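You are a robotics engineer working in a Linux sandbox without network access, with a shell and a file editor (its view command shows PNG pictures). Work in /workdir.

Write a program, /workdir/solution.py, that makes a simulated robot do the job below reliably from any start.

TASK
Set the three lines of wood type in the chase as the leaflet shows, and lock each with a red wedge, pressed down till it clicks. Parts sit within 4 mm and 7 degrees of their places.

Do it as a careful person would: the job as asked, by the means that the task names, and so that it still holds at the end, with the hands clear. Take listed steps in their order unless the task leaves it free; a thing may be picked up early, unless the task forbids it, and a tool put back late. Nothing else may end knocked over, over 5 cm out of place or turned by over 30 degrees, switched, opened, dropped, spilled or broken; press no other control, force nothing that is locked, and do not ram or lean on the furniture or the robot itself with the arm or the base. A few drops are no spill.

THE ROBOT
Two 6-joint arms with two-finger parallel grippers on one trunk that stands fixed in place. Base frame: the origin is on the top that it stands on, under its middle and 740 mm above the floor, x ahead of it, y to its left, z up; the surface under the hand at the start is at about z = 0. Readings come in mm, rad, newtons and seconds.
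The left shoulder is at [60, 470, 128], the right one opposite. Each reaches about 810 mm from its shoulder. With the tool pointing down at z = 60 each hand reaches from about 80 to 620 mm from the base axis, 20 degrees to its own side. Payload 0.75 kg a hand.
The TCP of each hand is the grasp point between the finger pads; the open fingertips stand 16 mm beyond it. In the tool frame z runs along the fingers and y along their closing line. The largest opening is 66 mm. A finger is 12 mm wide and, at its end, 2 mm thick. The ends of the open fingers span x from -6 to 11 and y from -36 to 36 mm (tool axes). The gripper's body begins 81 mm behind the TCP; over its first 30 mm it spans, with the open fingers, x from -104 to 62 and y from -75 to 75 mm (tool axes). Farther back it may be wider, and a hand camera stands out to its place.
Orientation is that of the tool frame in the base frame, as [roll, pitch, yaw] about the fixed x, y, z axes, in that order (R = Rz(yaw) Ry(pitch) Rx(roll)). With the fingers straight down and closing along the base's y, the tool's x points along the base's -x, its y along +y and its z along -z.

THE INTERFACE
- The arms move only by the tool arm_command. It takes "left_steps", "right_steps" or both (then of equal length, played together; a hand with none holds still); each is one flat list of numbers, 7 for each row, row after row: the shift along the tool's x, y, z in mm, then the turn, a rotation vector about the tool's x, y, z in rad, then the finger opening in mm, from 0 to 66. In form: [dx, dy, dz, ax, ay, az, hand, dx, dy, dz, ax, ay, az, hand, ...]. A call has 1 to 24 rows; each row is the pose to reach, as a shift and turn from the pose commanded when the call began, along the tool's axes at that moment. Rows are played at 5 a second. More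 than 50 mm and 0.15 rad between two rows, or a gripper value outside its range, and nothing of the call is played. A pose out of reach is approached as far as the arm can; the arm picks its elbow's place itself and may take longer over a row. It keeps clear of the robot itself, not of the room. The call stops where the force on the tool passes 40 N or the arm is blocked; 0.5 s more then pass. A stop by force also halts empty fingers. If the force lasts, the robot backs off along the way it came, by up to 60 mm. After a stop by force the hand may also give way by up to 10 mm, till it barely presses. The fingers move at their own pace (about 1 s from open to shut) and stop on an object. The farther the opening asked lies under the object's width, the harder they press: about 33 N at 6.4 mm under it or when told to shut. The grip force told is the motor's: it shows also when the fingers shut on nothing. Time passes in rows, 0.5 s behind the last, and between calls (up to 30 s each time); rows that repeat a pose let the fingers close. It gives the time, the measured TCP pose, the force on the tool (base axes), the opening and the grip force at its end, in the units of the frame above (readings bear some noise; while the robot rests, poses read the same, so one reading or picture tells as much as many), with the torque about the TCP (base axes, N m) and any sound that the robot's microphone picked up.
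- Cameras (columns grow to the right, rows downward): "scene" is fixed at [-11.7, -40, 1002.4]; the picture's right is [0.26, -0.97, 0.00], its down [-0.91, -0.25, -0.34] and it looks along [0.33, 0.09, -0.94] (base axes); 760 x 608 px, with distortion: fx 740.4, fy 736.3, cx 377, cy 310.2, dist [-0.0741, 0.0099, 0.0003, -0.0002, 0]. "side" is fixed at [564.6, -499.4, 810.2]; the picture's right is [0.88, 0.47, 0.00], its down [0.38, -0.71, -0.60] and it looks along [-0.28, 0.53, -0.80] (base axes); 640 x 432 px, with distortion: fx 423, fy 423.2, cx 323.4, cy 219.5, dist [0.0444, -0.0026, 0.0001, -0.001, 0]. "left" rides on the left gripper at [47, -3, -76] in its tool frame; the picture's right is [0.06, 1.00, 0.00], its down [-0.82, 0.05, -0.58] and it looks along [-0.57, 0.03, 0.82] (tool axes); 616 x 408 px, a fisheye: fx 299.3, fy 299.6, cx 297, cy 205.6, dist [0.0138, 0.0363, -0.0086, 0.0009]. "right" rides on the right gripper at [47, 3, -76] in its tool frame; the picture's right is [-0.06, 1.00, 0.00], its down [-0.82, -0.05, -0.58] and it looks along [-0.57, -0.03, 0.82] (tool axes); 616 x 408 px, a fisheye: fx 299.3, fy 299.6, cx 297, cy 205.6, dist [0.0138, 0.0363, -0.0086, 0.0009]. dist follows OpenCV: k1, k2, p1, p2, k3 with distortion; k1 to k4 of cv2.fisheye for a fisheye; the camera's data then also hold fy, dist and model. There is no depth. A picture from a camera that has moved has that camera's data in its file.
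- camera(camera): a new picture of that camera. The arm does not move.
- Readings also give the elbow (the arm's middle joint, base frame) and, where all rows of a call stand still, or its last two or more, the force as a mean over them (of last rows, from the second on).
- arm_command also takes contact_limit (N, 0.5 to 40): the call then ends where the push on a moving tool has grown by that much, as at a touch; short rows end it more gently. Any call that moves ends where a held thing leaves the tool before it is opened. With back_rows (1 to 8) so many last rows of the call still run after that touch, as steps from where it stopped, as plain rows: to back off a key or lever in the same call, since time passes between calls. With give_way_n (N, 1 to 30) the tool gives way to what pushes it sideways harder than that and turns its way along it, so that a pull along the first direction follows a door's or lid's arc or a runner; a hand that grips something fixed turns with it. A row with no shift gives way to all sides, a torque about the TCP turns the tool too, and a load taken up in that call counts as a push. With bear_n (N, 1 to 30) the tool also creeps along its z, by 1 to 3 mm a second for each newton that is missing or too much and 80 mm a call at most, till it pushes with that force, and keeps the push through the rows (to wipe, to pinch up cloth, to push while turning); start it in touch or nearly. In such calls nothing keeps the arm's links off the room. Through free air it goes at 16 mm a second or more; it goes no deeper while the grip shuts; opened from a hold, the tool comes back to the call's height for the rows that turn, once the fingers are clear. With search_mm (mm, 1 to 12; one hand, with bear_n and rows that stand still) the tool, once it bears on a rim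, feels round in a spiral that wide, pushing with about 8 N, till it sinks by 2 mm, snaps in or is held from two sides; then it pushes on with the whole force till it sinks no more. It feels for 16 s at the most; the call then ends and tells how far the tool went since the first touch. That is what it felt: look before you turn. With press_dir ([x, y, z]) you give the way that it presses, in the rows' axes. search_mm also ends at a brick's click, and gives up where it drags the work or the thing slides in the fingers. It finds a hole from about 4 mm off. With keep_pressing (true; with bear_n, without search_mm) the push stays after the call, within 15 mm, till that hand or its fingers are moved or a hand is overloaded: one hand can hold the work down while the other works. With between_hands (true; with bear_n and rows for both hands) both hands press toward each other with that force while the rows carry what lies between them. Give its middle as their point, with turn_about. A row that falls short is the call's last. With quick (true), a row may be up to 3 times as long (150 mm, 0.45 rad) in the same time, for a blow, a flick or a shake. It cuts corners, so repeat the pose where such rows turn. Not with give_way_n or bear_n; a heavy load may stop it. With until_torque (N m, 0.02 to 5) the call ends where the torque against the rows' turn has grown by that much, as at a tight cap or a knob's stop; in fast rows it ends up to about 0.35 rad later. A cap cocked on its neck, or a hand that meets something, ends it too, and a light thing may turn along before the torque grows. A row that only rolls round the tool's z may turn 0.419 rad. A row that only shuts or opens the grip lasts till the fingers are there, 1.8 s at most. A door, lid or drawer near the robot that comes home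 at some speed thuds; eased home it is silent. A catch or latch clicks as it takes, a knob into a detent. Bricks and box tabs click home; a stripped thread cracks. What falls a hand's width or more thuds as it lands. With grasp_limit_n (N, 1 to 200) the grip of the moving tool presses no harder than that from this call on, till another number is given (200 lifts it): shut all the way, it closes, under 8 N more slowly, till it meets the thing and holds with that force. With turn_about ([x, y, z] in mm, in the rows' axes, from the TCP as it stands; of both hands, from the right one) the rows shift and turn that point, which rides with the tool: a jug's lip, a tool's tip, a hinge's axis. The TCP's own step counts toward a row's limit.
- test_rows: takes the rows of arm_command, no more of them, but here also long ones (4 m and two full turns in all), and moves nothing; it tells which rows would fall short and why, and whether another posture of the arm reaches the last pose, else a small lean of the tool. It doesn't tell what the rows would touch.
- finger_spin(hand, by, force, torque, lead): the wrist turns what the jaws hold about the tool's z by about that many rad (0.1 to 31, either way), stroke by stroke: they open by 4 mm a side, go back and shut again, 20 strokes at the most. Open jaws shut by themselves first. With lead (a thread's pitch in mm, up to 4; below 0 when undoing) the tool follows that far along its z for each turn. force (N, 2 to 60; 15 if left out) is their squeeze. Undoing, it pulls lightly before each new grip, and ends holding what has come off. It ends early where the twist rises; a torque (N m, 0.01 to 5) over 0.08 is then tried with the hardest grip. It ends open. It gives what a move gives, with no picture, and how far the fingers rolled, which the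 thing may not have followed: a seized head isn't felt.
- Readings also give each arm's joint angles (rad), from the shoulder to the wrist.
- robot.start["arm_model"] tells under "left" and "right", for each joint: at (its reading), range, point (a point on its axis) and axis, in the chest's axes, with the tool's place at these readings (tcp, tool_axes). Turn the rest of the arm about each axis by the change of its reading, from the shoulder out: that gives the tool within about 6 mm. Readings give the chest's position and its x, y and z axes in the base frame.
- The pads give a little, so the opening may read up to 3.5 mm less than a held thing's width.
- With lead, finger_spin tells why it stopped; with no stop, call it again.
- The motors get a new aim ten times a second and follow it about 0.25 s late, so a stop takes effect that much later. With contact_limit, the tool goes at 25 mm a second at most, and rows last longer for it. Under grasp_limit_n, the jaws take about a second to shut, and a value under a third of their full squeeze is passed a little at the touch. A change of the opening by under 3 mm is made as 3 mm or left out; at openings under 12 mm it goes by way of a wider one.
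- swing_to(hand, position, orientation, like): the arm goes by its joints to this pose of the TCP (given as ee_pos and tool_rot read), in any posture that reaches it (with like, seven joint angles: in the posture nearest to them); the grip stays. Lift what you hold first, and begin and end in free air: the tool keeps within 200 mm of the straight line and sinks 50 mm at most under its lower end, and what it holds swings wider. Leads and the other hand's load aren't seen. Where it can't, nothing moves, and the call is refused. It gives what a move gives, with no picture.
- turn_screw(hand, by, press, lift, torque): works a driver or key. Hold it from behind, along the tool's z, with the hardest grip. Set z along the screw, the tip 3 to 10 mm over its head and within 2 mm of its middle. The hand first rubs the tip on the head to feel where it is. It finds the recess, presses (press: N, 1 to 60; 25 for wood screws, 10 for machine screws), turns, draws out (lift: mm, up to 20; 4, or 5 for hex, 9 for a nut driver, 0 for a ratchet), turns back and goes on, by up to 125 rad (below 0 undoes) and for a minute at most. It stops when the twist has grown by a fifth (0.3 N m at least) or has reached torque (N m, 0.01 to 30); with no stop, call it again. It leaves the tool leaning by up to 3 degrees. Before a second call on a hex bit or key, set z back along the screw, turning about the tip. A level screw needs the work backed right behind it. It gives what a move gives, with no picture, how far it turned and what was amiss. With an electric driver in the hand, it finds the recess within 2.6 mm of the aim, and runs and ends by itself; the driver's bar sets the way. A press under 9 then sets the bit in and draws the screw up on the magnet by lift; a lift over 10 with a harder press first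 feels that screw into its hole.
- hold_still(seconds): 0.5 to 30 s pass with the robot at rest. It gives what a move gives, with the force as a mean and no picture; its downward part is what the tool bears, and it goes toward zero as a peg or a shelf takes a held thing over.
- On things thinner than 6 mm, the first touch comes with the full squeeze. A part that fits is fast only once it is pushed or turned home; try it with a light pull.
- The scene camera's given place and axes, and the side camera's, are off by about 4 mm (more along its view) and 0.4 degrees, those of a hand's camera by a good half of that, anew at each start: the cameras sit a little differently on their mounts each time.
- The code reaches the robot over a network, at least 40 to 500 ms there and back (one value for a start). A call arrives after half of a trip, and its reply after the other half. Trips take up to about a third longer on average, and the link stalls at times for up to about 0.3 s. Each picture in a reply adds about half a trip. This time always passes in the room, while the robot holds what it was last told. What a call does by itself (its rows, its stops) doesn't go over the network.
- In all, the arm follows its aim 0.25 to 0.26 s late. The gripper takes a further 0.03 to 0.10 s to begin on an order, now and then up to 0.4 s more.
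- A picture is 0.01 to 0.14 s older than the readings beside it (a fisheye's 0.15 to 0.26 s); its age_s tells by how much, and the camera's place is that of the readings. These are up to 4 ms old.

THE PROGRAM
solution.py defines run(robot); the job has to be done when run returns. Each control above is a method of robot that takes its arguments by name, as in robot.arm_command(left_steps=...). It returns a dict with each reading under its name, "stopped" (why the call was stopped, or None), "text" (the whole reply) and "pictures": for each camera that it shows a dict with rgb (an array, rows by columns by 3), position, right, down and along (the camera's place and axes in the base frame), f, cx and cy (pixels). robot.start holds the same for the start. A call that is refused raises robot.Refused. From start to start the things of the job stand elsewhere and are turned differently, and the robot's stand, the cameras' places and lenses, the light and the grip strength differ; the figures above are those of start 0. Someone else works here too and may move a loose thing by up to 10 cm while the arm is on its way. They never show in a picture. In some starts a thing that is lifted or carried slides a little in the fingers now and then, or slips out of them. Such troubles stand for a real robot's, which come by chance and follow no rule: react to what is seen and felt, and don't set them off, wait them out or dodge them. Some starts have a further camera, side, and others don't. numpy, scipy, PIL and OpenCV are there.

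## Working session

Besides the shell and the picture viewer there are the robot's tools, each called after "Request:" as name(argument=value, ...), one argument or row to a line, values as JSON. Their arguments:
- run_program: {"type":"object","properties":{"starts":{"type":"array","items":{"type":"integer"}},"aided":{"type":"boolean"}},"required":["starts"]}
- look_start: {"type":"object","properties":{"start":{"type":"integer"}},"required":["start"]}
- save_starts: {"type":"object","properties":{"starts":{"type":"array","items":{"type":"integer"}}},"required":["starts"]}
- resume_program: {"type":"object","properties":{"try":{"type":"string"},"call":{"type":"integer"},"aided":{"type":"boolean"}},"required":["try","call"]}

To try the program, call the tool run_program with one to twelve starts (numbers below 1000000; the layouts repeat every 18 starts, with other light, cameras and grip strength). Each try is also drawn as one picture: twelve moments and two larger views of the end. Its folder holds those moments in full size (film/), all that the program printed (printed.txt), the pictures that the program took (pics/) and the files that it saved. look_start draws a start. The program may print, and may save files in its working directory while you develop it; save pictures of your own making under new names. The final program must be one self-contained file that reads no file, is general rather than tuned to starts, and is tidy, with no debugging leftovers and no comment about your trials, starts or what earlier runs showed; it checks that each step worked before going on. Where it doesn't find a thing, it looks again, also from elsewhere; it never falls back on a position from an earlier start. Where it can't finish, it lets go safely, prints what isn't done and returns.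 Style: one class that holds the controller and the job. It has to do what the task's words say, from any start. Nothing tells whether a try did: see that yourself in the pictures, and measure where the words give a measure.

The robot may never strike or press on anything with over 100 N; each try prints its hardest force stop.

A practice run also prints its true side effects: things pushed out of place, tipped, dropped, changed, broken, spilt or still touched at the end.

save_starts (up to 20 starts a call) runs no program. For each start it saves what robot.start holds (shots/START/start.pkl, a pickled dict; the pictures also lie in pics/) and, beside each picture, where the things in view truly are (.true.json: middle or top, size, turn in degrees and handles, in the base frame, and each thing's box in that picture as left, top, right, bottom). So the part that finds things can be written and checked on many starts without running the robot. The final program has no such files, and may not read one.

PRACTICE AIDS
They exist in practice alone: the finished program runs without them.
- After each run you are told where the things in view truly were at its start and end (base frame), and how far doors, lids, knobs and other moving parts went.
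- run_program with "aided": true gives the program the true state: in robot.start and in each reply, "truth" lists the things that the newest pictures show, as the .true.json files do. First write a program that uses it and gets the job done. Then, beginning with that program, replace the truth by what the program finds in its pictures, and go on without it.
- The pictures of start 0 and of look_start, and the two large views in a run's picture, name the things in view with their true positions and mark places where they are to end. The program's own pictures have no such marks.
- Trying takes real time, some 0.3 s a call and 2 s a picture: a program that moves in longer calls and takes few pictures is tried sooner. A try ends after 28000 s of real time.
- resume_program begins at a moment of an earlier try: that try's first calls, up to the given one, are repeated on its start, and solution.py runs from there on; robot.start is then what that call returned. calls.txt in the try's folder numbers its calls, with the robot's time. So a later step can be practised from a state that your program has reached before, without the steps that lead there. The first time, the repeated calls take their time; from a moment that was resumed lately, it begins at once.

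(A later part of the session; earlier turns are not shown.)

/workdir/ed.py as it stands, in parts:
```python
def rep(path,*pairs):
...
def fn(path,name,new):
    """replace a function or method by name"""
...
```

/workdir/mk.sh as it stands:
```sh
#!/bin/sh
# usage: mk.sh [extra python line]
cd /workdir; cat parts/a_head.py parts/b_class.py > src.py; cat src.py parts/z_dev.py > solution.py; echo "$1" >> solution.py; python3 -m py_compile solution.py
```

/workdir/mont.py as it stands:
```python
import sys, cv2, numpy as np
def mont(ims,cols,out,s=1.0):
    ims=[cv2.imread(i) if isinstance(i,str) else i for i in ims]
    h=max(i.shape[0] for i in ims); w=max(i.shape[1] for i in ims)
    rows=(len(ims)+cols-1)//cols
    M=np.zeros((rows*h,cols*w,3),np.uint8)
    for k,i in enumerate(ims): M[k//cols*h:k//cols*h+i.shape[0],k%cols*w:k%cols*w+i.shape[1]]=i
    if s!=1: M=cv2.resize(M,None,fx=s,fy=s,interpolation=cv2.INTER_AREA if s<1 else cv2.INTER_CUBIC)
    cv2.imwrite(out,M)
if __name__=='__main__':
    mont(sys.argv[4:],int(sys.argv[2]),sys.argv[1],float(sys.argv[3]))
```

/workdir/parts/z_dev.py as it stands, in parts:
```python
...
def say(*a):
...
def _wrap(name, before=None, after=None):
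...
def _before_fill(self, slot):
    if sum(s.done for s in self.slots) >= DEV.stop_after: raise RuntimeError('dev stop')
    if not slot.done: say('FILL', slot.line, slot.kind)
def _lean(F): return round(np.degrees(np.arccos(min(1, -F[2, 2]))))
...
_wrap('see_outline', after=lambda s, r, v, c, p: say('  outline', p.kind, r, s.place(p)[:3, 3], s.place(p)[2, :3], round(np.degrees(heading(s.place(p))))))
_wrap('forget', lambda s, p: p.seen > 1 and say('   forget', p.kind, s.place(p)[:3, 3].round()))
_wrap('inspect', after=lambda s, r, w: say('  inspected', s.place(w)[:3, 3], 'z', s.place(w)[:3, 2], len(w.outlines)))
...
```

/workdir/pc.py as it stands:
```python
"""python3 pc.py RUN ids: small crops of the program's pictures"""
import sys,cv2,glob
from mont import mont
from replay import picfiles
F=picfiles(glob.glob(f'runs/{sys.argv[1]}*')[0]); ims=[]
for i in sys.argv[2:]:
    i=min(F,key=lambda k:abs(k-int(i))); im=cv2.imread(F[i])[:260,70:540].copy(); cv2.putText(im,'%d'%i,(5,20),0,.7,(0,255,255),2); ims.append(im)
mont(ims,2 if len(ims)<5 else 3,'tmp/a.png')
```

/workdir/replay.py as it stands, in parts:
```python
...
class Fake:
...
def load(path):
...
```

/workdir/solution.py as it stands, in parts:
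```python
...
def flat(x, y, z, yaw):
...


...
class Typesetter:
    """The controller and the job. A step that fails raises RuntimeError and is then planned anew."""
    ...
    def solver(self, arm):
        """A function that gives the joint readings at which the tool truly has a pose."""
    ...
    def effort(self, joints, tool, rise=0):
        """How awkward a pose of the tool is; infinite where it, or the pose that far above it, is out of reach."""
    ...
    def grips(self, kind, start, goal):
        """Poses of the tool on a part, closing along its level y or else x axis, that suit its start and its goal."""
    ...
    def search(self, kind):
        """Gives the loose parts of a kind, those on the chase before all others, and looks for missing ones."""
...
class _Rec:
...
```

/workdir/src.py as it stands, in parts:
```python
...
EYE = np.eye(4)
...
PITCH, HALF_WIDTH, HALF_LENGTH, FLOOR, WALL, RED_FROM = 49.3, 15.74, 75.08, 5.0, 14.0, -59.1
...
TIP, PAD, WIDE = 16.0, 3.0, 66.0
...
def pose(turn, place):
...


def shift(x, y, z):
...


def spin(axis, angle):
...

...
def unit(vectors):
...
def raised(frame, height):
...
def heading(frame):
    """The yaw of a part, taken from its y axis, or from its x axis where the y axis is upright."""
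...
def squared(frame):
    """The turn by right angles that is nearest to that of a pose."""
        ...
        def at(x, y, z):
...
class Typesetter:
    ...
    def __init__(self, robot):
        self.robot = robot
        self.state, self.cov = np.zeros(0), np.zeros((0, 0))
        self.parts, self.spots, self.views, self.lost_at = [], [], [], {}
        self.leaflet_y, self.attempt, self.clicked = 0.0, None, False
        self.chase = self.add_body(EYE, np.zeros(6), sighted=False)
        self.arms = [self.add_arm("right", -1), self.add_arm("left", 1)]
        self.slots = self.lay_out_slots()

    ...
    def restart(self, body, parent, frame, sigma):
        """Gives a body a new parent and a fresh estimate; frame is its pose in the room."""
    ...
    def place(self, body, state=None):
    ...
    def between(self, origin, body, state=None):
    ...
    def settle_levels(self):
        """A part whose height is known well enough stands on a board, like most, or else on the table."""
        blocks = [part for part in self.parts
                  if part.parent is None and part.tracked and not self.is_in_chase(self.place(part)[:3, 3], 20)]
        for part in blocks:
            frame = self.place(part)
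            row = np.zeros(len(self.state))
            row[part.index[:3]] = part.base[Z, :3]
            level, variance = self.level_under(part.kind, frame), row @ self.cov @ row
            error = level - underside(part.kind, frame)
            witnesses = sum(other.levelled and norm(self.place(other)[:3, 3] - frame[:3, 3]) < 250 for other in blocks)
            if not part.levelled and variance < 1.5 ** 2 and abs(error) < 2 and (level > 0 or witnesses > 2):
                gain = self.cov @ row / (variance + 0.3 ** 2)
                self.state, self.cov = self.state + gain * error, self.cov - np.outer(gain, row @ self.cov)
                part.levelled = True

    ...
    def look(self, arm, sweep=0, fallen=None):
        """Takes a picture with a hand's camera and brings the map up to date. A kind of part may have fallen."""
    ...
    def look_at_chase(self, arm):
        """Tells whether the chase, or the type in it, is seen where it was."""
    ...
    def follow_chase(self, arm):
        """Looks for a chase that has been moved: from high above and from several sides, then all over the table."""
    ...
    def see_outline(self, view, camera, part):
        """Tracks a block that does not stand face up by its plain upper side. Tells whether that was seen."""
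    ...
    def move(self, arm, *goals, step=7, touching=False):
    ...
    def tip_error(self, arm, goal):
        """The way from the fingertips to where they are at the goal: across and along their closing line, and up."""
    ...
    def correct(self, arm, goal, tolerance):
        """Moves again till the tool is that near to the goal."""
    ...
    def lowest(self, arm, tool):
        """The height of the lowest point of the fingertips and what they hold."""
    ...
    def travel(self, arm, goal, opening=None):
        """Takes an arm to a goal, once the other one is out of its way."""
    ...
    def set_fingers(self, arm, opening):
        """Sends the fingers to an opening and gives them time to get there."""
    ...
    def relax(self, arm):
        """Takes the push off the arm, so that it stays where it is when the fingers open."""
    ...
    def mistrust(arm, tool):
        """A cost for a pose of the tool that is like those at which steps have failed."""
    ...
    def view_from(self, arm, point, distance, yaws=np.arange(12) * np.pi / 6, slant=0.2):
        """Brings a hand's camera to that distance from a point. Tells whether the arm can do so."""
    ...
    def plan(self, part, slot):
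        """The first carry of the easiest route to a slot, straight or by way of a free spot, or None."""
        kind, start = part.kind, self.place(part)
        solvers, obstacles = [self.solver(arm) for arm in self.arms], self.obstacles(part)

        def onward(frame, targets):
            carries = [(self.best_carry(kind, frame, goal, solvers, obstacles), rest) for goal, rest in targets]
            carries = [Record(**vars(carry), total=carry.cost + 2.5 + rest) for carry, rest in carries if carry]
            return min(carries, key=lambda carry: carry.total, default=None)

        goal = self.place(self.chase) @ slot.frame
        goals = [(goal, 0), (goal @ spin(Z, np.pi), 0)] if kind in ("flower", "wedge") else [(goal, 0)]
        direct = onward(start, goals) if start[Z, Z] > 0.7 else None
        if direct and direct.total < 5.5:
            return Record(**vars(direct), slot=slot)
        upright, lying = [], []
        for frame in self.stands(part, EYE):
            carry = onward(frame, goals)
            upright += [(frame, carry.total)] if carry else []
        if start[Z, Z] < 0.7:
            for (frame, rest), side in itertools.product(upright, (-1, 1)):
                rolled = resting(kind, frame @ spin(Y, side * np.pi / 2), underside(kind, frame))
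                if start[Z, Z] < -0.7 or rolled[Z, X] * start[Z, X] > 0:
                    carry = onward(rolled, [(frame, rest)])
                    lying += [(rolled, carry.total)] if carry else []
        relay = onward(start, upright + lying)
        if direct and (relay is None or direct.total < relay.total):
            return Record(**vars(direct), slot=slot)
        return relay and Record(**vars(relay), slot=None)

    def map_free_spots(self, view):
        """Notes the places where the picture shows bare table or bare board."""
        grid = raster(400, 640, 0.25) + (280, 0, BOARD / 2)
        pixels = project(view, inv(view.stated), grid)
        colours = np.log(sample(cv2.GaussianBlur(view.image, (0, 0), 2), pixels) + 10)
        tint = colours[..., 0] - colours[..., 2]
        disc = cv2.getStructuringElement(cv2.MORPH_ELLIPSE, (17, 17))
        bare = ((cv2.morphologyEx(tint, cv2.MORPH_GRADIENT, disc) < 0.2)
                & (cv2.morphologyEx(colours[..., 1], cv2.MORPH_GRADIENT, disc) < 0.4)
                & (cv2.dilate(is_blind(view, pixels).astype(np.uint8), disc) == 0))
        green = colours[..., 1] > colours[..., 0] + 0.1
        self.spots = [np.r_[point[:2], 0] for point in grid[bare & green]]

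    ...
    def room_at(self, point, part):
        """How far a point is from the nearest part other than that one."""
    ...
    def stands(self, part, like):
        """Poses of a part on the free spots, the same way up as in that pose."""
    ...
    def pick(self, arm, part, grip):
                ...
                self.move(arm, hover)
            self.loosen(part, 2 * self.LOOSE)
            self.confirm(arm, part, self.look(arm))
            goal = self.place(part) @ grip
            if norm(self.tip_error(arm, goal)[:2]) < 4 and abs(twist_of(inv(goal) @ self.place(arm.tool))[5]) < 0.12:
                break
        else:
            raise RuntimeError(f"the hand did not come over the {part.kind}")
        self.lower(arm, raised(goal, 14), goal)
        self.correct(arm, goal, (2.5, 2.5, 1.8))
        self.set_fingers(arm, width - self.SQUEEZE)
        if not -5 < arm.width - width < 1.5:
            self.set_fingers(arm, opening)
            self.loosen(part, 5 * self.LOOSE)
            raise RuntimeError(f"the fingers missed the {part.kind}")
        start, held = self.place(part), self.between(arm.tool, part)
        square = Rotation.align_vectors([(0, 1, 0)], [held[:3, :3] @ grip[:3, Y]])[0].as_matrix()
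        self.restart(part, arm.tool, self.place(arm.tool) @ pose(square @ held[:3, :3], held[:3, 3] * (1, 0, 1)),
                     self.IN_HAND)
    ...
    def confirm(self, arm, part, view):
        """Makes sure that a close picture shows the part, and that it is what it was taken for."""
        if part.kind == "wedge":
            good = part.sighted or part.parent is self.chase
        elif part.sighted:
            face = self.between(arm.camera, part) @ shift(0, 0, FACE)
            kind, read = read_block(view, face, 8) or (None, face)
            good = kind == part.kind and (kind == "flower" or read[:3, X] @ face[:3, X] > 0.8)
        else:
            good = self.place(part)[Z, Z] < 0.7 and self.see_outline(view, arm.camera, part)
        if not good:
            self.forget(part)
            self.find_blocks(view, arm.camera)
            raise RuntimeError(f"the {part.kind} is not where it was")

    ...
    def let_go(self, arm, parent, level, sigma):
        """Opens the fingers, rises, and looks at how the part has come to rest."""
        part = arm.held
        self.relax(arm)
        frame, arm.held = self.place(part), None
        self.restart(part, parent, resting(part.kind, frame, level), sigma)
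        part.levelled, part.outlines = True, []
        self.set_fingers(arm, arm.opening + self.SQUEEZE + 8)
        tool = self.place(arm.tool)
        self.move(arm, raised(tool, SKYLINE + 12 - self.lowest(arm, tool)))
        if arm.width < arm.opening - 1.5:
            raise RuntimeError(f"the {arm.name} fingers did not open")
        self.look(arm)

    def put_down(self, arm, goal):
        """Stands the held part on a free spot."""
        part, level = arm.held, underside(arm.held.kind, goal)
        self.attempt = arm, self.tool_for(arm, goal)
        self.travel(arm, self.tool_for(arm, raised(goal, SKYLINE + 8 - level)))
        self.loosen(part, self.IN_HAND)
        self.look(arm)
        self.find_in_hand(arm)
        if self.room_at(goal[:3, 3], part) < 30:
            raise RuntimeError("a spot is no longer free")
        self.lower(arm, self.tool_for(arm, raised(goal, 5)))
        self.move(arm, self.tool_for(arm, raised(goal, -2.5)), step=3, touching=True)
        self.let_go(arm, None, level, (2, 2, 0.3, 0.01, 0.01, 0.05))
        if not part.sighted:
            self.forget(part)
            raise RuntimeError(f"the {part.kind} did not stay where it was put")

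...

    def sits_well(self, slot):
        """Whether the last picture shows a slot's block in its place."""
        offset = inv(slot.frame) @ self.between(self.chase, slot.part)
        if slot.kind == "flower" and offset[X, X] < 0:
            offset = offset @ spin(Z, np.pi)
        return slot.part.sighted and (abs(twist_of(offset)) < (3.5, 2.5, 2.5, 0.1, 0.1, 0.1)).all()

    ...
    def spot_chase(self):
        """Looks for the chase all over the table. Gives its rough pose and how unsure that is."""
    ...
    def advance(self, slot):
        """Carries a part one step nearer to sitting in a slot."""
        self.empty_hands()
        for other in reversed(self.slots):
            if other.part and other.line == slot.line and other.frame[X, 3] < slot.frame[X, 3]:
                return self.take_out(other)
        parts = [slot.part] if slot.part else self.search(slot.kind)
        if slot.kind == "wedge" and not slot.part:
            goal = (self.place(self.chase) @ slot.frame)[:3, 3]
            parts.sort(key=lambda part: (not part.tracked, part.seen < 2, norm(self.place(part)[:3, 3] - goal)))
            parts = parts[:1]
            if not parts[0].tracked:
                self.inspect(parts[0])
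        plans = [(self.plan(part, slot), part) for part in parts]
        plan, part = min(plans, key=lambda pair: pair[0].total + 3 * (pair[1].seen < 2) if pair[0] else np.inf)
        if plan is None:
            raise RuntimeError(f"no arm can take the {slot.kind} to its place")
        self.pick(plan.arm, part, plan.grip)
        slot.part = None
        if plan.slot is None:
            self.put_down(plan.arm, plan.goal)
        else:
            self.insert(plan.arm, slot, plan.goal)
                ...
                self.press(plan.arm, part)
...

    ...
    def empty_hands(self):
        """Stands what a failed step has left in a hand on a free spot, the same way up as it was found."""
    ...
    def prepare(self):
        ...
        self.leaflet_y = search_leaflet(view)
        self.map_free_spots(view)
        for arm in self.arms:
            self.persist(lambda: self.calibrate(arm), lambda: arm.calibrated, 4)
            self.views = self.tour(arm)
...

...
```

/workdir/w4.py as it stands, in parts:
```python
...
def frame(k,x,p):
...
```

View /workdir/runs/021_start160/film.png

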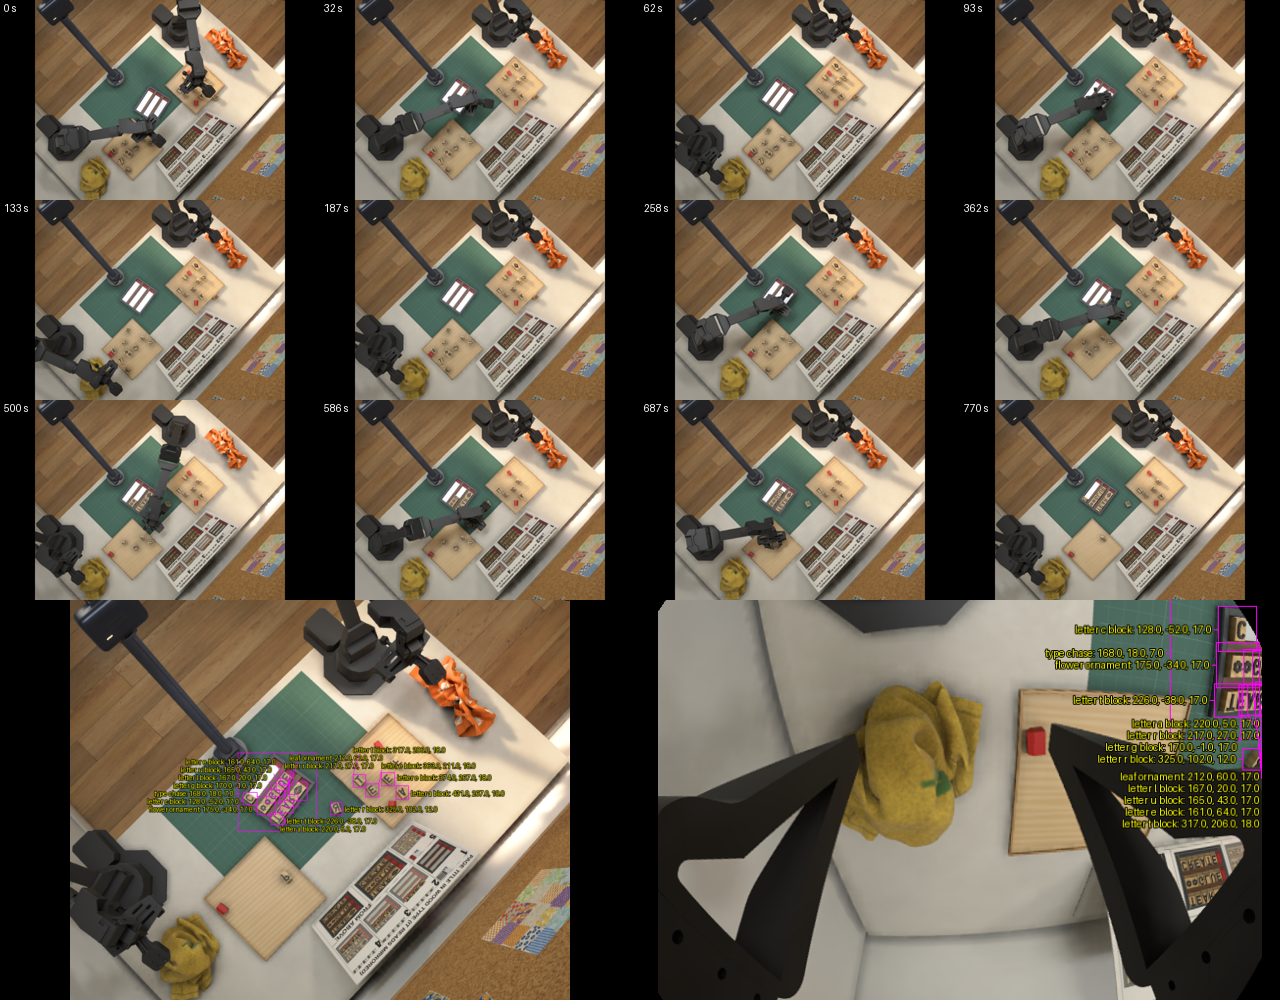

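```bash
cd /workdir && sed -n '/^\[45[3-9] /,/^\[461 /p' runs/021_start150/dev.txt | cut -c1-130 | head -16; sed -n '/^\[42[0-3] /p;/^\[47[7-9] /p;/^\[48[0-4] /p' runs/021_start157/dev.txt | cut -c1-130; python3 pc.py 021_start150 459 484; cp tmp/a.png tmp/b.png; python3 pc.py 021_start157 423 480; python3 -c "
import cv2,numpy as np
cv2.imwrite('tmp/a.png',np.vstack([cv2.imread('tmp/b.png'),cv2.imread('tmp/a.png')]))"
```

```text
[454 914s]     travel l [379. 154.  59.] err [-1.1 -0.7 -1.6]
[455 914s]     look l  E miss: dtool [-0.2  0.1  0.  -0.  -0.  -0. ] 
[456 916s]     move  err [1.  3.2 8. ] F [ 1.8 -1.1 11.9] w 41.8
[456 916s]    XX lower the left hand met something on its way down
[456 916s]   pick left E [373. 153.  11.] up 0.1 lean 0
[458 927s]     travel l [380. 155.  58.] err [ 0.  -0.2 -2. ]
[459 927s]     look l   miss: dtool [-0.  0.  0. -0. -0. -0.] 
[459 927s]   outline E True [371.1 152.2   9.8] [ 1.  -0.   0.1] -161
[460 930s]     move  err [-1.4  0.1  5.5] F [ 0.3 -2.1 19.6] w 42.8
[460 930s]    XX lower the left hand met something on its way down
[460 930s]   pick left E [371. 152.  10.] up 0.1 lean 47
[462 941s]     travel l [376. 154.  59.] err [-0.2 -1.5 -2.4]
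[463 941s]     look l  E miss: dtool [-0.1 -0.   0.1 -0.  -0.   0. ] 
[464 944s]     move  err [1.4 2.7 8.9] F [-0.7  0.2 15.5] w 41.8
[464 944s]    XX lower the left hand met something on its way down
[464 944s]   pick left E [372. 152.  10.] up 0.1 lean 1
[420 1084s]     travel r [ 200. -430.  250.] err [-0.7 -0.4 -0.5]
[422 1092s]     travel l [451. 138.  58.] err [-1.6 -0.6 -0.7]
[423 1092s]     look l   miss: dtool [ 0.  0. -0.  0. -0.  0.] 
[423 1092s]   outline R False [454.1 133.3  14.7] [-0.  0. -1.] 120
[423 1092s]    forget R [454. 133.  15.]
[423 1092s]    XX pick the R is not where it was
[423 1092s]   lost [454. 133.  15.]
[477 1293s]     look l chase C miss: dtool [-0.3 -0.2  0.4 -0.1 -0.  -0. ] 
[477 1293s]   outline R True [452.8 131.8  14.4] [ 0.  0. -1.] 122
[477 1293s]   pick left R [453. 132.  14.] up -1.0 lean 50
[479 1305s]     travel l [448. 140.  54.] err [ 1.1 -0.4 -1.4]
[480 1305s]     look l  UCLG miss: dtool [-1.3  0.8 -0.1 -0.1 -0.2  0.2] 
[480 1305s]   outline R True [453.8 132.1  13.8] [ 0.  0. -1.] 122
[481 1308s]     move  err [-4.1 -2.4 13.1] F [-4.1  3.2 23.8] w 42.0
[481 1308s]    XX lower the left hand met something on its way down
[481 1308s]   pick left R [454. 132.  14.] up -1.0 lean 50
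[482 1313s]     travel l [449. 140.  54.] err [ 1.6  1.1 -3.3]
[483 1313s]     look l  UCLG miss: dtool [-0.3  0.5  0.2 -0.1 -0.1  0. ] 
[483 1313s]   outline R True [453.7 132.   13.8] [ 0.  0. -1.] 124
[484 1316s]     move  err [-2.  -1.6 10.2] F [-3.5  4.4 22.1] w 42.0
[484 1316s]    XX lower the left hand met something on its way down
[484 1316s]    XX advance no arm can take the R to its place
[484 1316s]    XX advance no arm can take the R to its place
[484 1316s]    XX advance no arm can take the R to its place
[484 1316s]    XX advance no arm can take the R to its place
[484 1316s]    XX advance no arm can take the R to its place
[484 1316s]    XX advance no arm can take the R to its place
[484 1316s]    XX advance no arm can take the R to its place
[484 1316s]    XX advance no arm can take the R to its place
[484 1316s]    XX advance no arm can take the R to its place
[484 1316s]    XX advance no arm can take the R to its place
[484 1316s]    XX advance no arm can take the R to its place
[484 1316s]    XX advance no arm can take the R to its place
[484 1316s]    XX advance no arm can take the R to its place
[484 1316s]    XX advance no arm can take the R to its place
[484 1316s]    XX advance no arm can take the R to its place
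[484 1316s]    XX advance no arm can take the R to its place
[484 1316s]    XX advance no arm can take the R to its place
```

View /workdir/tmp/a.png

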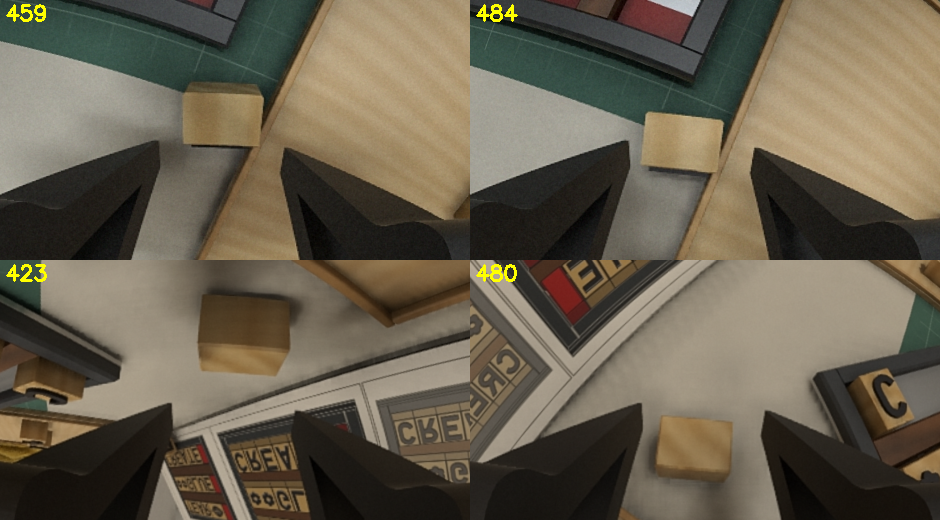

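```bash
cd /workdir && cat > reach2.py <<'E'
import numpy as np,glob,re,time
from replay import Fake,load
m=load('/workdir/solution.py'); f=Fake('019_start163'); job=m.Typesetter(m._Rec(f))
S=[job.solver(a) for a in job.arms]
def worst(F):
    job.chase.base=F
    return max(min(job.effort(j,F@s.frame@g,38) for g in job.grips(s.kind,F@s.frame,F@s.frame) for j in S) for s in job.slots)
for d in sorted(glob.glob('runs/01[89]_*')):
    l=[l for l in open(d+'/dev.txt') if 'placed' in l][0]; x,y,a=map(float,re.search(r'chase \[\s*(\S+)\s+(\S+?)\s*\] (\S+)',l).groups()); t=time.time()
    print(d[-3:],x,y,a,' '.join('%.1f'%worst(m.flat(x+dx,y,0,np.radians(a))) for dx in (-100,-80,-60,-40,-20,0,20,40,60,80,100)),'%.2fs'%((time.time()-t)/11))
print([round(worst(m.flat(168+s,18+s*.19,0,np.radians(-82))),1) for s in range(0,100,5)])
E
python3 reach2.py
```

```text
150 258.9 66.6 179.8 1.4 0.9 0.8 0.5 0.4 0.3 0.2 0.1 0.1 0.0 0.1 0.08s
151 328.3 -39.6 -86.6 0.7 0.4 0.3 0.2 0.1 0.0 0.1 0.1 0.2 0.5 0.5 0.08s
152 260.8 40.7 79.5 inf inf inf 1.0 0.6 0.4 0.2 0.1 0.1 0.0 0.1 0.08s
153 285.1 40.4 -178.0 0.9 0.7 0.5 0.4 0.3 0.2 0.1 0.1 0.1 0.2 0.5 0.08s
154 372.5 26.3 -1.3 0.2 0.2 0.1 0.0 0.0 0.1 0.2 0.5 0.6 1.1 1.3 0.08s
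155 368.4 -14.9 -85.7 0.3 0.2 0.1 0.0 0.0 0.1 0.1 0.5 1.1 4.7 inf 0.08s
156 355.0 42.4 84.8 0.4 0.2 0.1 0.1 0.0 0.1 0.1 0.1 0.5 2.2 5.8 0.08s
157 311.0 32.1 53.9 1.3 0.8 0.5 0.3 0.2 0.2 0.1 0.1 0.2 1.3 1.4 0.08s
158 340.2 -64.0 69.6 0.4 0.2 0.1 0.1 0.0 0.1 0.2 0.2 0.4 0.5 0.8 0.08s
159 300.5 46.0 -161.6 0.7 0.5 0.3 0.2 0.2 0.1 0.0 0.1 0.3 0.5 1.0 0.08s
160 265.5 33.7 -78.5 inf inf inf 0.7 0.4 0.3 0.2 0.1 0.1 0.1 0.2 0.08s
161 311.0 42.9 172.2 0.8 0.5 0.4 0.3 0.2 0.1 0.1 0.1 0.1 0.5 0.6 0.08s
162 236.2 75.4 165.5 inf 5.7 1.7 0.9 0.6 0.4 0.3 0.2 0.2 0.1 0.0 0.08s
163 394.4 10.3 2.1 0.2 0.1 0.1 0.1 0.1 0.3 0.5 0.8 1.1 1.6 inf 0.08s
164 309.6 35.6 94.4 1.7 0.6 0.4 0.3 0.2 0.1 0.0 0.1 0.1 0.2 0.5 0.08s
165 394.2 -65.9 -85.5 0.2 0.1 0.0 0.1 0.1 0.1 0.5 1.6 5.2 inf inf 0.08s
166 382.0 19.7 -80.5 0.2 0.1 0.0 0.1 0.1 0.1 0.5 1.4 4.0 inf inf 0.08s
167 366.9 -59.8 175.6 0.3 0.2 0.1 0.1 0.1 0.2 0.5 0.6 1.1 1.3 inf 0.08s
[inf, inf, inf, inf, inf, inf, inf, inf, inf, inf, np.float64(1.2), np.float64(0.9), np.float64(0.7), np.float64(0.5), np.float64(0.4), np.float64(0.4), np.float64(0.4), np.float64(0.3), np.float64(0.3), np.float64(0.3)]
```

```bash
cd /workdir
cat > tmp/e41.py <<'E'
from ed import *
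fn(B,'lower','''
    def lower(self, arm, *goals, spare=0, **options):
        """A move down that must not end on anything, unless within spare of the goal. Gives the pose to stay at."""
        self.move(arm, *goals, **options)
        short = -self.tip_error(arm, goals[-1])[Z]
        if short < (4.5 if arm.force[Z] > 10 else 7):
            return goals[-1]
        if short > spare:
            raise RuntimeError(f"the {arm.name} hand met something on its way down")
        return raised(goals[-1], short + 1)
''')
rep(B,'''        self.lower(arm, raised(goal, 14), goal)
        self.correct(arm, goal, (2.5, 2.5, 1.8))
''','''        goal = self.lower(arm, raised(goal, 14), goal, spare=top - 7 - self.lowest(arm, goal))
        self.correct(arm, goal, (2.5, 2.5, 1.8))
''',
'''            good = self.place(part)[Z, Z] < 0.7 and self.see_outline(view, arm.camera, part)
''','''            good = self.see_outline(view, arm.camera, part)
''',
'''        frame = self.place(part)
        turn = squared(spin(Z, -heading(frame)) @ frame)
''','''        frame = self.place(part)
        if part.kind == "wedge" or frame[Z, Z] > 0.7:
            return False
        turn = squared(spin(Z, -heading(frame)) @ frame)
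''',
'''            raise RuntimeError(f"the {arm.name} fingers did not open")
        self.look(arm)
''','''            raise RuntimeError(f"the {arm.name} fingers did not open")
        return self.look(arm)
''',
'''        self.let_go(arm, None, level, (2, 2, 0.3, 0.01, 0.01, 0.05))
        if not part.sighted:
''','''        view = self.let_go(arm, None, level, (2, 2, 0.3, 0.01, 0.01, 0.05))
        if not part.sighted and not self.see_outline(view, arm.camera, part):
''',
'''        relay = onward(start, upright + lying)
''','''        relay = onward(start, upright + lying)
        if relay is None and start[Z, Z] < 0.7:     # no room to roll it over where it lies
            relay = onward(start, [(frame, 20) for frame in self.stands(part, start)])
''',
'''        self.leaflet_y, self.attempt, self.clicked = 0.0, None, False
''','''        self.leaflet_y, self.home, self.attempt, self.clicked = 0.0, EYE, None, False
''',
'''        self.map_free_spots(view)
        for arm''','''        self.map_free_spots(view)
        self.home = self.spot_chase()[0]
        for arm''',
'''        self.empty_hands()
        for other in reversed(self.slots):''','''        self.empty_hands()
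        slide = self.plan_slide()
        if slide:
            return self.slide_chase(*slide)
        for other in reversed(self.slots):''',
'''    def map_free_spots(self, view):''','''    def reaches_slots(self, chase, solvers):
        """Whether the arms reach every open slot of a chase with that pose."""
        goals = [(slot.kind, chase @ slot.frame) for slot in self.slots if not slot.done]
        return all(any(self.effort(joints, goal @ grip, 38) < 3 for grip in self.grips(kind, goal, goal)
                       for joints in solvers) for kind, goal in goals)

    def plan_slide(self):
        """Arm, grip and goal for sliding a chase that was pushed out of reach back toward its place, or None."""
        def moved(distance):
            return shift(*unit(way) * distance) @ start

        start, solvers = self.place(self.chase), [self.solver(arm) for arm in self.arms]
        way = self.home[:3, 3] - start[:3, 3]
        if norm(way) < 20 or self.reaches_slots(moved(-4), solvers):
            return None
        goal = moved(next((distance for distance in np.arange(15, norm(way), 3)
                           if self.reaches_slots(moved(distance - 9), solvers)), norm(way)))
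        best, least = None, np.inf
        for x, side, lean, flip in itertools.product((0, -25, 25, -50), (-1, 1), np.arange(-3, 4) / 7, (0, np.pi)):
            wall = shift(x, side * PITCH / 2, FLOOR + 3 + 4 * abs(lean))
            grip = wall @ spin(Y, lean) @ spin(Z, flip) @ spin(Y, np.pi) @ shift(-PAD, 0, -TIP)
            for arm, joints in zip(self.arms, solvers):
                cost = abs(x) / 40 + self.mistrust(arm, start @ grip)
                cost += sum(self.effort(joints, chase @ grip, 35) for chase in (start, goal))
                if cost < least and self.room_at((start @ wall)[:3, 3], None) > 48:
                    best, least = (arm, grip, goal), cost
        return best

    def map_free_spots(self, view):''',
'''    def sits_well(self, slot):''','''    def slide_chase(self, arm, grip, goal):
        """Takes the chase by a wall between two channels and slides it over the table."""
        width = PITCH - 2 * HALF_WIDTH
        self.attempt = arm, self.place(self.chase) @ grip
        self.travel(arm, raised(self.place(self.chase) @ grip, 35), width + 16)
        if not self.look_at_chase(arm):
            return self.follow_chase(arm)
        tool = self.place(self.chase) @ grip
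        self.lower(arm, raised(tool, 14), tool)
        self.correct(arm, tool, (4, 1.8, 1.5))
        self.set_fingers(arm, width - self.SQUEEZE)
        held = self.between(arm.tool, self.chase)
        if abs(arm.width - width) < 5:
            self.move(arm, goal @ inv(held), step=4, touching=True)
        self.relax(arm)
        frame = self.place(arm.tool) @ held
        self.restart(self.chase, None, flat(*frame[:2, 3], 0, heading(frame)), (4, 4, 0, 0, 0, 0.05))
        self.set_fingers(arm, width + 16)
        self.move(arm, raised(self.place(arm.tool), 35))
        self.view_from(arm, frame[:3, 3], 200)
        self.look(arm, sweep=32)
        if not self.chase.sighted:
            self.follow_chase(arm)

    def sits_well(self, slot):''')
rep(D,'''_wrap('forget',''','''_wrap('slide_chase', lambda s, arm, grip, goal: say('  slide', arm.name, s.place(s.chase)[:2, 3], goal[:2, 3], grip[:3, 3], _lean(grip)), lambda s, r, *a: say('  slid', s.place(s.chase)[:2, 3], round(np.degrees(heading(s.place(s.chase))), 1), s.chase.sighted))
def shove(dx, dy):
    """test only: the robot itself first slides the chase to a bad place"""
    f = Typesetter.prepare
    def g(s):
        f(s); home, rs = s.home, s.reaches_slots; s.home = shift(dx, dy, 0) @ s.place(s.chase); s.reaches_slots = lambda *a: False
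        s.slide_chase(*s.plan_slide()); s.home, s.reaches_slots = home, rs
    Typesetter.prepare = g
_wrap('forget',''')
E
PYTHONPATH=. python3 tmp/e41.py && ./mk.sh "DEV.stop_after=1; shove(-75,0)" && awk 'length>120' src.py
```

```text
(no output)
```

Request:
run_program(
  starts=[161,160],
  aided=true,
)

```text
start 161: the program ran to its end; ended at 235 s after 108 calls; force stops 0; side effects: none; picture: runs/022_start161/film.png
truly, at the start (base frame, mm): type chase middle [307.0, 43.0, 7.0], turned 171.0 degrees; letter t block middle [458.0, -201.0, 18.0], turned 152.0 degrees; letter e block middle [460.0, 398.0, 18.0], turned 22.0 degrees; letter a block middle [284.0, -215.0, 18.0], turned 50.0 degrees; letter r block middle [305.0, 215.0, 18.0], turned 111.0 degrees; leaf ornament middle [288.0, 379.0, 18.0], turned -5.0 degrees; flower ornament middle [357.0, -243.0, 18.0], turned 109.0 degrees; letter g block middle [343.0, 367.0, 18.0], turned -96.0 degrees; letter l block middle [281.0, 265.0, 18.0], turned -90.0 degrees; letter u block middle [433.0, -139.0, 18.0], turned -94.0 degrees; letter e block middle [447.0, -306.0, 18.0], turned -97.0 degrees; letter c block middle [383.0, -320.0, 18.0], turned 162.0 degrees; letter r block middle [271.0, -166.0, 18.0], turned 171.0 degrees; letter e block middle [347.0, 265.0, 18.0], turned -111.0 degrees; letter a block middle [427.0, 277.0, 18.0], turned -69.0 degrees; letter t block middle [328.0, 431.0, 12.0], turned -90.0 degrees
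truly, at the end (base frame, mm): type chase middle [254.0, 48.0, 7.0], turned 173.0 degrees; letter t block middle [458.0, -201.0, 18.0], turned 152.0 degrees; letter e block middle [459.0, 397.0, 18.0], turned 22.0 degrees; letter a block middle [284.0, -215.0, 18.0], turned 50.0 degrees; letter r block middle [305.0, 213.0, 18.0], turned 111.0 degrees; leaf ornament middle [288.0, 378.0, 18.0], turned -5.0 degrees; flower ornament middle [357.0, -243.0, 18.0], turned 109.0 degrees; letter g block middle [343.0, 366.0, 18.0], turned -96.0 degrees; letter l block middle [281.0, 264.0, 18.0], turned -90.0 degrees; letter u block middle [433.0, -139.0, 18.0], turned -94.0 degrees; letter e block middle [447.0, -306.0, 18.0], turned -97.0 degrees; letter c block middle [383.0, -320.0, 18.0], turned 162.0 degrees; letter r block middle [271.0, -166.0, 18.0], turned 171.0 degrees; letter e block middle [347.0, 264.0, 18.0], turned -111.0 degrees; letter a block middle [427.0, 276.0, 18.0], turned -69.0 degrees; letter t block middle [185.0, 6.0, 17.0], turned 173.0 degrees
Stopped: dev stop
Not done: the E of line 1.
Not done: the A of line 1.
Not done: the R of line 1.
Not done: the leaf of line 1.
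Not done: the flower of line 2.
Not done: the G of line 2.
Not done: the L of line 2.
Not done: the U of line 2.
Not done: the E of line 2.
Not done: the C of line 3.
Not done: the R of line 3.
Not done: the E of line 3.
Not done: the A of line 3.
Not done: the T of line 3.
Not done: the E of line 3.
Not done: the wedge of line 1.
Not done: the wedge of line 2.
Not done: the wedge of line 3.
[108 235s] END done 1 cpu 22 troubles 0

start 160: the program ran to its end; ended at 319 s after 162 calls; force stops 0; side effects: none; picture: runs/022_start160/film.png
truly, at the start (base frame, mm): type chase middle [263.0, 36.0, 7.0], turned -78.0 degrees; letter t block middle [359.0, -316.0, 18.0], turned 69.0 degrees; letter e block middle [374.0, 267.0, 18.0], turned -88.0 degrees; letter a block middle [292.0, -302.0, 18.0], turned 76.0 degrees; letter r block middle [499.0, 325.0, 12.0], turned 178.0 degrees; leaf ornament middle [288.0, 380.0, 18.0], turned -5.0 degrees; flower ornament middle [359.0, -255.0, 18.0], turned 9.0 degrees; letter g block middle [368.0, 360.0, 18.0], turned 88.0 degrees; letter l block middle [290.0, 285.0, 18.0], turned 95.0 degrees; letter u block middle [409.0, -126.0, 18.0], turned 133.0 degrees; letter e block middle [368.0, -204.0, 18.0], turned 146.0 degrees; letter c block middle [301.0, -230.0, 18.0], turned -6.0 degrees; letter r block middle [267.0, -168.0, 18.0], turned 12.0 degrees; letter e block middle [363.0, 211.0, 18.0], turned -99.0 degrees; letter a block middle [431.0, 267.0, 18.0], turned -99.0 degrees; letter t block middle [317.0, 206.0, 18.0], turned 91.0 degrees
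truly, at the end (base frame, mm): type chase middle [220.0, 31.0, 7.0], turned -79.0 degrees; letter t block middle [281.0, -22.0, 17.0], turned -79.0 degrees; letter e block middle [374.0, 267.0, 18.0], turned -88.0 degrees; letter a block middle [292.0, -302.0, 18.0], turned 76.0 degrees; letter r block middle [499.0, 325.0, 12.0], turned 178.0 degrees; leaf ornament middle [288.0, 380.0, 18.0], turned -5.0 degrees; flower ornament middle [359.0, -255.0, 18.0], turned 9.0 degrees; letter g block middle [368.0, 360.0, 18.0], turned 88.0 degrees; letter l block middle [290.0, 285.0, 18.0], turned 95.0 degrees; letter u block middle [409.0, -126.0, 18.0], turned 133.0 degrees; letter e block middle [368.0, -204.0, 18.0], turned 146.0 degrees; letter c block middle [301.0, -230.0, 18.0], turned -6.0 degrees; letter r block middle [267.0, -168.0, 18.0], turned 12.0 degrees; letter e block middle [363.0, 211.0, 18.0], turned -99.0 degrees; letter a block middle [431.0, 267.0, 18.0], turned -99.0 degrees; letter t block middle [317.0, 206.0, 18.0], turned 91.0 degrees
Stopped: dev stop
Not done: the E of line 1.
Not done: the A of line 1.
Not done: the R of line 1.
Not done: the leaf of line 1.
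Not done: the flower of line 2.
Not done: the G of line 2.
Not done: the L of line 2.
Not done: the U of line 2.
Not done: the E of line 2.
Not done: the C of line 3.
Not done: the R of line 3.
Not done: the E of line 3.
Not done: the A of line 3.
Not done: the T of line 3.
Not done: the E of line 3.
Not done: the wedge of line 1.
Not done: the wedge of line 2.
Not done: the wedge of line 3.
[162 318s] END done 1 cpu 23 troubles 0
```

```bash
cd /workdir && for r in 161 160; do echo "== $r"; sed -n '/ slide /,/placed/p' runs/022_start$r/dev.txt | grep -E "slid|move|look|XX|!!" | cut -c1-135 | head -40; done
```

```text
== 161
[78 174s]   slide left [310.9  43.6] [235.9  43.6] [ -3.  -24.6  24. ] 0
[80 179s]     look l chase R miss: dtool [-0.4 -0.3 -0.3 -0.   0.1  0. ] 
[81 181s]     move  err [ 0.7  1.8 -2. ] F [ 0.6 -1.2  3.2] w 34.0
[82 182s]     move  err [0.5 0.9 0.1] F [ 4.3 -6.9 -1.4] w 34.0
[84 188s]     move T err [12.9  7.2  0.7] F [11.1 -5.6  0.2] w 17.8
[87 193s]     move  err [ 0.5 -0.7  0.3] F [ 0.3  0.3 -5.1] w 34.0
[89 196s]     look l chase RL miss: dtool [ 6.4  0.8  0.1  0.1 -0.1  0.5] 
[89 196s]   slid [255.6  48.1] 173.9 True
[92 204s]     look l  T miss: dtool [ 0.  -0.1 -0.1  0.  -0.  -0. ] 
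[93 207s]     move  err [-1.5  2.1 -0.5] F [0.  0.2 3.9] w 41.9
[97 217s]     look l chase T miss: dtool [-0.1  0.2 -0.  -0.   0.  -0.1] ('hand', array([ 0.1, -0.1,  0.2,  0.2,  0.1,  0.2]))
[98 219s]     move  err [ 1.7  2.1 -3.9] F [ 0.9 -0.5  2.2] w 28.9
[99 219s]     look l chase T miss: dtool [ 0.3 -0.3 -0.3  0.  -0.1  0. ] ('hand', array([ 0.1,  0. ,  0. ,  0.1, -0.3, -0.1]))
[100 220s]     move  err [ 1.2  0.6 -1.4] F [ 3.  -8.4 -1.4] w 28.9
[101 222s]     move T err [ 1.2  0.8 -2. ] F [ 0.8 -1.6  2.6] w 28.9
[102 223s]     move T err [ 2.2  0.3 -0.7] F [ 5.1 -9.8 -2.2] w 28.9
[105 227s]     move  err [ 0.3 -0.9  0.2] F [ 0.8  1.  -3.7] w 38.1
[106 227s]     look l chase T miss: dtool [-0.   0.2  0.4  0.   0.   0. ] 
== 160
[78 170s]   slide left [265.2  33.5] [190.2  33.5] [ 3.  24.6 24. ] 0
[81 177s]     look l chase  miss: dtool [-0.2  0.1 -0.2 -0.   0.1  0. ] 
[82 179s]     move  err [-1.2  1.  -2.2] F [-0.5  0.8  2.5] w 34.0
[83 180s]     move  err [-0.9  1.4 -0.6] F [ 4.3 -9.6 -0.4] w 34.0
[85 186s]     move T err [-0.9 16.8  1.4] F [10.8 -7.1  1. ] w 18.0
[88 190s]     move  err [ 0.8  0.8 -0.7] F [-0.8  0.7 -3.3] w 33.8
[90 193s]     look l chase  miss: dtool [ 1.7 -0.4  0.6 -0.1 -0.1  0.6] 
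[90 193s]   slid [205.2  35.4] -76.9 True
[90 193s]   slide left [205.2  35.4] [226.2  34.8] [ 3.  24.6 24. ] 0
[92 197s]     look l chase  miss: dtool [-0.6  0.1 -0.4 -0.   0.2 -0.1] 
[93 199s]     move  err [ 0.2 -0.3 -0.5] F [ 0.3 -1.8  2.9] w 33.8
[95 203s]     move T err [ -0.2 -14.   -0.1] F [-12.1  11.1   2.5] w 17.9
[98 207s]     move  err [0.8 1.9 0.5] F [-0.3  0.  -4. ] w 33.8
[100 210s]     look l chase  miss: dtool [ 0.  -0.7  0.4 -0.1 -0.2 -0. ] 
[100 210s]   slid [213.3  32.4] -77.7 True
[100 210s]   slide left [213.3  32.4] [228.3  32.8] [ 3.  24.6 24. ] 0
[102 214s]     look l chase  miss: dtool [-0.2  0.3 -0.4  0.   0.2 -0.1] 
[103 216s]     move  err [-1.1 -0.4 -0.5] F [ 1.  -1.6  3.4] w 33.8
[105 219s]     move T err [ -1.  -12.7  -0. ] F [-12.9  13.2   2.9] w 17.9
[108 223s]     move  err [0.8 1.2 2.2] F [-0.1  0.  -3.8] w 33.8
[110 226s]     look l chase  miss: dtool [ 0.4 -0.5  0.2 -0.1 -0.1  0.2] 
[110 226s]   slid [216.2  31.2] -78.1 True
[110 226s]   slide left [216.2  31.2] [231.1  32. ] [ 3.  24.6 24. ] 0
[112 230s]     look l chase  miss: dtool [-0.6  0.3 -0.1  0.   0.1  0. ] 
[113 232s]     move  err [-0.4 -0.6  0.8] F [ 0.4 -1.   2.5] w 33.8
[115 235s]     move T err [ -1.1 -13.4  -0.1] F [-13.6  12.5   5. ] w 17.9
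[118 239s]     move  err [0.6 0.8 1.2] F [-0.8 -0.1 -4.3] w 33.8
[120 242s]     look l chase  miss: dtool [ 0.3 -0.2  0.3 -0.1 -0.2  0.2] 
[120 242s]   slid [218.   30.5] -78.5 True
[120 242s]   slide left [218.   30.5] [233.   31.6] [ 3.  24.6 24. ] 0
[122 246s]     look l chase  miss: dtool [-0.4  0.6 -0.1  0.1  0.2  0. ] 
[123 248s]     move  err [-0.2 -0.5 -0.7] F [ 0.5 -0.9  2.9] w 33.8
[125 251s]     move T err [ -0.3 -13.6  -0.3] F [-13.6  11.7   3.1] w 17.9
[128 255s]     move  err [0.8 0.7 1.2] F [ 0.   0.5 -3.6] w 33.8
[130 258s]     look l chase  miss: dtool [ 0.2 -0.2  0.1 -0.1 -0.1  0.3] 
[130 258s]   slid [219.9  29.5] -79.0 True
[130 258s]   slide left [219.9  29.5] [234.8  31.1] [ 3.  24.6 24. ] 0
[132 262s]     look l chase  miss: dtool [-0.2  0.  -0.1  0.   0.1  0. ] 
[133 264s]     move  err [-1.2 -0.9 -0.6] F [ 1.4 -1.9  2.2] w 33.8
[135 267s]     move T err [  0.3 -13.1  -0.2] F [-13.9  12.    4.3] w 17.9
```

```bash
cd /workdir && cat > tmp/e42.py <<'E'
from ed import *
rep(B,'''            self.move(arm, goal @ inv(held), step=4, touching=True)
''','''            tool = goal @ inv(held)
            self.move(arm, tool, step=4, touching=True)
            lag = np.clip((tool - self.place(arm.tool))[:2, 3], -20, 20)
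            self.move(arm, shift(*lag, 0) @ tool, step=4, touching=True)
''','''moved(distance - 9)''','''moved(distance - 14)''','''np.arange(15, norm(way), 3)''','''np.arange(20, norm(way), 3)''')
rep(D,'''raise RuntimeError('dev stop')''','''self.slots = []; raise RuntimeError('dev stop')''')
E
PYTHONPATH=. python3 tmp/e42.py && ./mk.sh "DEV.stop_after=1; shove(-100,-15)" && awk 'length>120' src.py
```

```text
(no output)
```

Request:
run_program(
  starts=[161,152],
  aided=true,
)

```text
start 161: the program ran to its end; ended at 250 s after 111 calls; force stops 0; side effects: none; picture: runs/023_start161/film.png
truly, at the start (base frame, mm): type chase middle [307.0, 43.0, 7.0], turned 171.0 degrees; letter t block middle [458.0, -201.0, 18.0], turned 152.0 degrees; letter e block middle [460.0, 398.0, 18.0], turned 22.0 degrees; letter a block middle [284.0, -215.0, 18.0], turned 50.0 degrees; letter r block middle [305.0, 215.0, 18.0], turned 111.0 degrees; leaf ornament middle [288.0, 379.0, 18.0], turned -5.0 degrees; flower ornament middle [357.0, -243.0, 18.0], turned 109.0 degrees; letter g block middle [343.0, 367.0, 18.0], turned -96.0 degrees; letter l block middle [281.0, 265.0, 18.0], turned -90.0 degrees; letter u block middle [433.0, -139.0, 18.0], turned -94.0 degrees; letter e block middle [447.0, -306.0, 18.0], turned -97.0 degrees; letter c block middle [383.0, -320.0, 18.0], turned 162.0 degrees; letter r block middle [271.0, -166.0, 18.0], turned 171.0 degrees; letter e block middle [347.0, 265.0, 18.0], turned -111.0 degrees; letter a block middle [427.0, 277.0, 18.0], turned -69.0 degrees; letter t block middle [328.0, 431.0, 12.0], turned -90.0 degrees
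truly, at the end (base frame, mm): type chase middle [221.0, 29.0, 7.0], turned 174.0 degrees; letter t block middle [458.0, -201.0, 18.0], turned 152.0 degrees; letter e block middle [459.0, 397.0, 18.0], turned 22.0 degrees; letter a block middle [284.0, -215.0, 18.0], turned 50.0 degrees; letter r block middle [305.0, 213.0, 18.0], turned 111.0 degrees; leaf ornament middle [287.0, 377.0, 18.0], turned -5.0 degrees; flower ornament middle [357.0, -243.0, 18.0], turned 109.0 degrees; letter g block middle [342.0, 365.0, 18.0], turned -96.0 degrees; letter l block middle [281.0, 263.0, 18.0], turned -90.0 degrees; letter u block middle [433.0, -139.0, 18.0], turned -94.0 degrees; letter e block middle [447.0, -306.0, 18.0], turned -97.0 degrees; letter c block middle [383.0, -320.0, 18.0], turned 162.0 degrees; letter r block middle [271.0, -166.0, 18.0], turned 171.0 degrees; letter e block middle [347.0, 263.0, 18.0], turned -111.0 degrees; letter a block middle [427.0, 276.0, 18.0], turned -69.0 degrees; letter t block middle [153.0, -13.0, 17.0], turned 174.0 degrees
Stopped: dev stop
[111 250s] END done 0 cpu 26 troubles 0

start 152: the program ran to its end; ended at 267 s after 124 calls; force stops 0; side effects: none; picture: runs/023_start152/film.png
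truly, at the start (base frame, mm): type chase middle [260.0, 36.0, 7.0], turned 79.0 degrees; letter t block middle [286.0, -136.0, 18.0], turned 114.0 degrees; letter e block middle [279.0, 229.0, 18.0], turned -123.0 degrees; letter a block middle [364.0, -193.0, 18.0], turned -98.0 degrees; letter r block middle [355.0, 390.0, 18.0], turned -80.0 degrees; leaf ornament middle [279.0, 386.0, 18.0], turned -4.0 degrees; flower ornament middle [454.0, -307.0, 18.0], turned 12.0 degrees; letter g block middle [397.0, 324.0, 18.0], turned 2.0 degrees; letter l block middle [453.0, 403.0, 18.0], turned 145.0 degrees; letter u block middle [433.0, -139.0, 18.0], turned -93.0 degrees; letter e block middle [372.0, -238.0, 18.0], turned -141.0 degrees; letter c block middle [293.0, -286.0, 18.0], turned -158.0 degrees; letter r block middle [259.0, -205.0, 18.0], turned -133.0 degrees; letter e block middle [350.0, 201.0, 18.0], turned 83.0 degrees; letter a block middle [438.0, 278.0, 18.0], turned -166.0 degrees; letter t block middle [351.0, 274.0, 18.0], turned -87.0 degrees
truly, at the end (base frame, mm): type chase middle [218.0, 33.0, 7.0], turned 78.0 degrees; letter t block middle [286.0, -136.0, 18.0], turned 114.0 degrees; letter e block middle [279.0, 229.0, 18.0], turned -123.0 degrees; letter a block middle [364.0, -193.0, 18.0], turned -98.0 degrees; letter r block middle [355.0, 390.0, 18.0], turned -80.0 degrees; leaf ornament middle [279.0, 386.0, 18.0], turned -4.0 degrees; flower ornament middle [454.0, -307.0, 18.0], turned 12.0 degrees; letter g block middle [397.0, 324.0, 18.0], turned 2.0 degrees; letter l block middle [453.0, 403.0, 18.0], turned 145.0 degrees; letter u block middle [433.0, -139.0, 18.0], turned -93.0 degrees; letter e block middle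 [372.0, -238.0, 18.0], turned -141.0 degrees; letter c block middle [293.0, -286.0, 18.0], turned -158.0 degrees; letter r block middle [259.0, -205.0, 18.0], turned -133.0 degrees; letter e block middle [350.0, 201.0, 18.0], turned 83.0 degrees; letter a block middle [438.0, 278.0, 18.0], turned -166.0 degrees; letter t block middle [182.0, 106.0, 17.0], turned 78.0 degrees
Stopped: dev stop
[124 267s] END done 0 cpu 27 troubles 0
```

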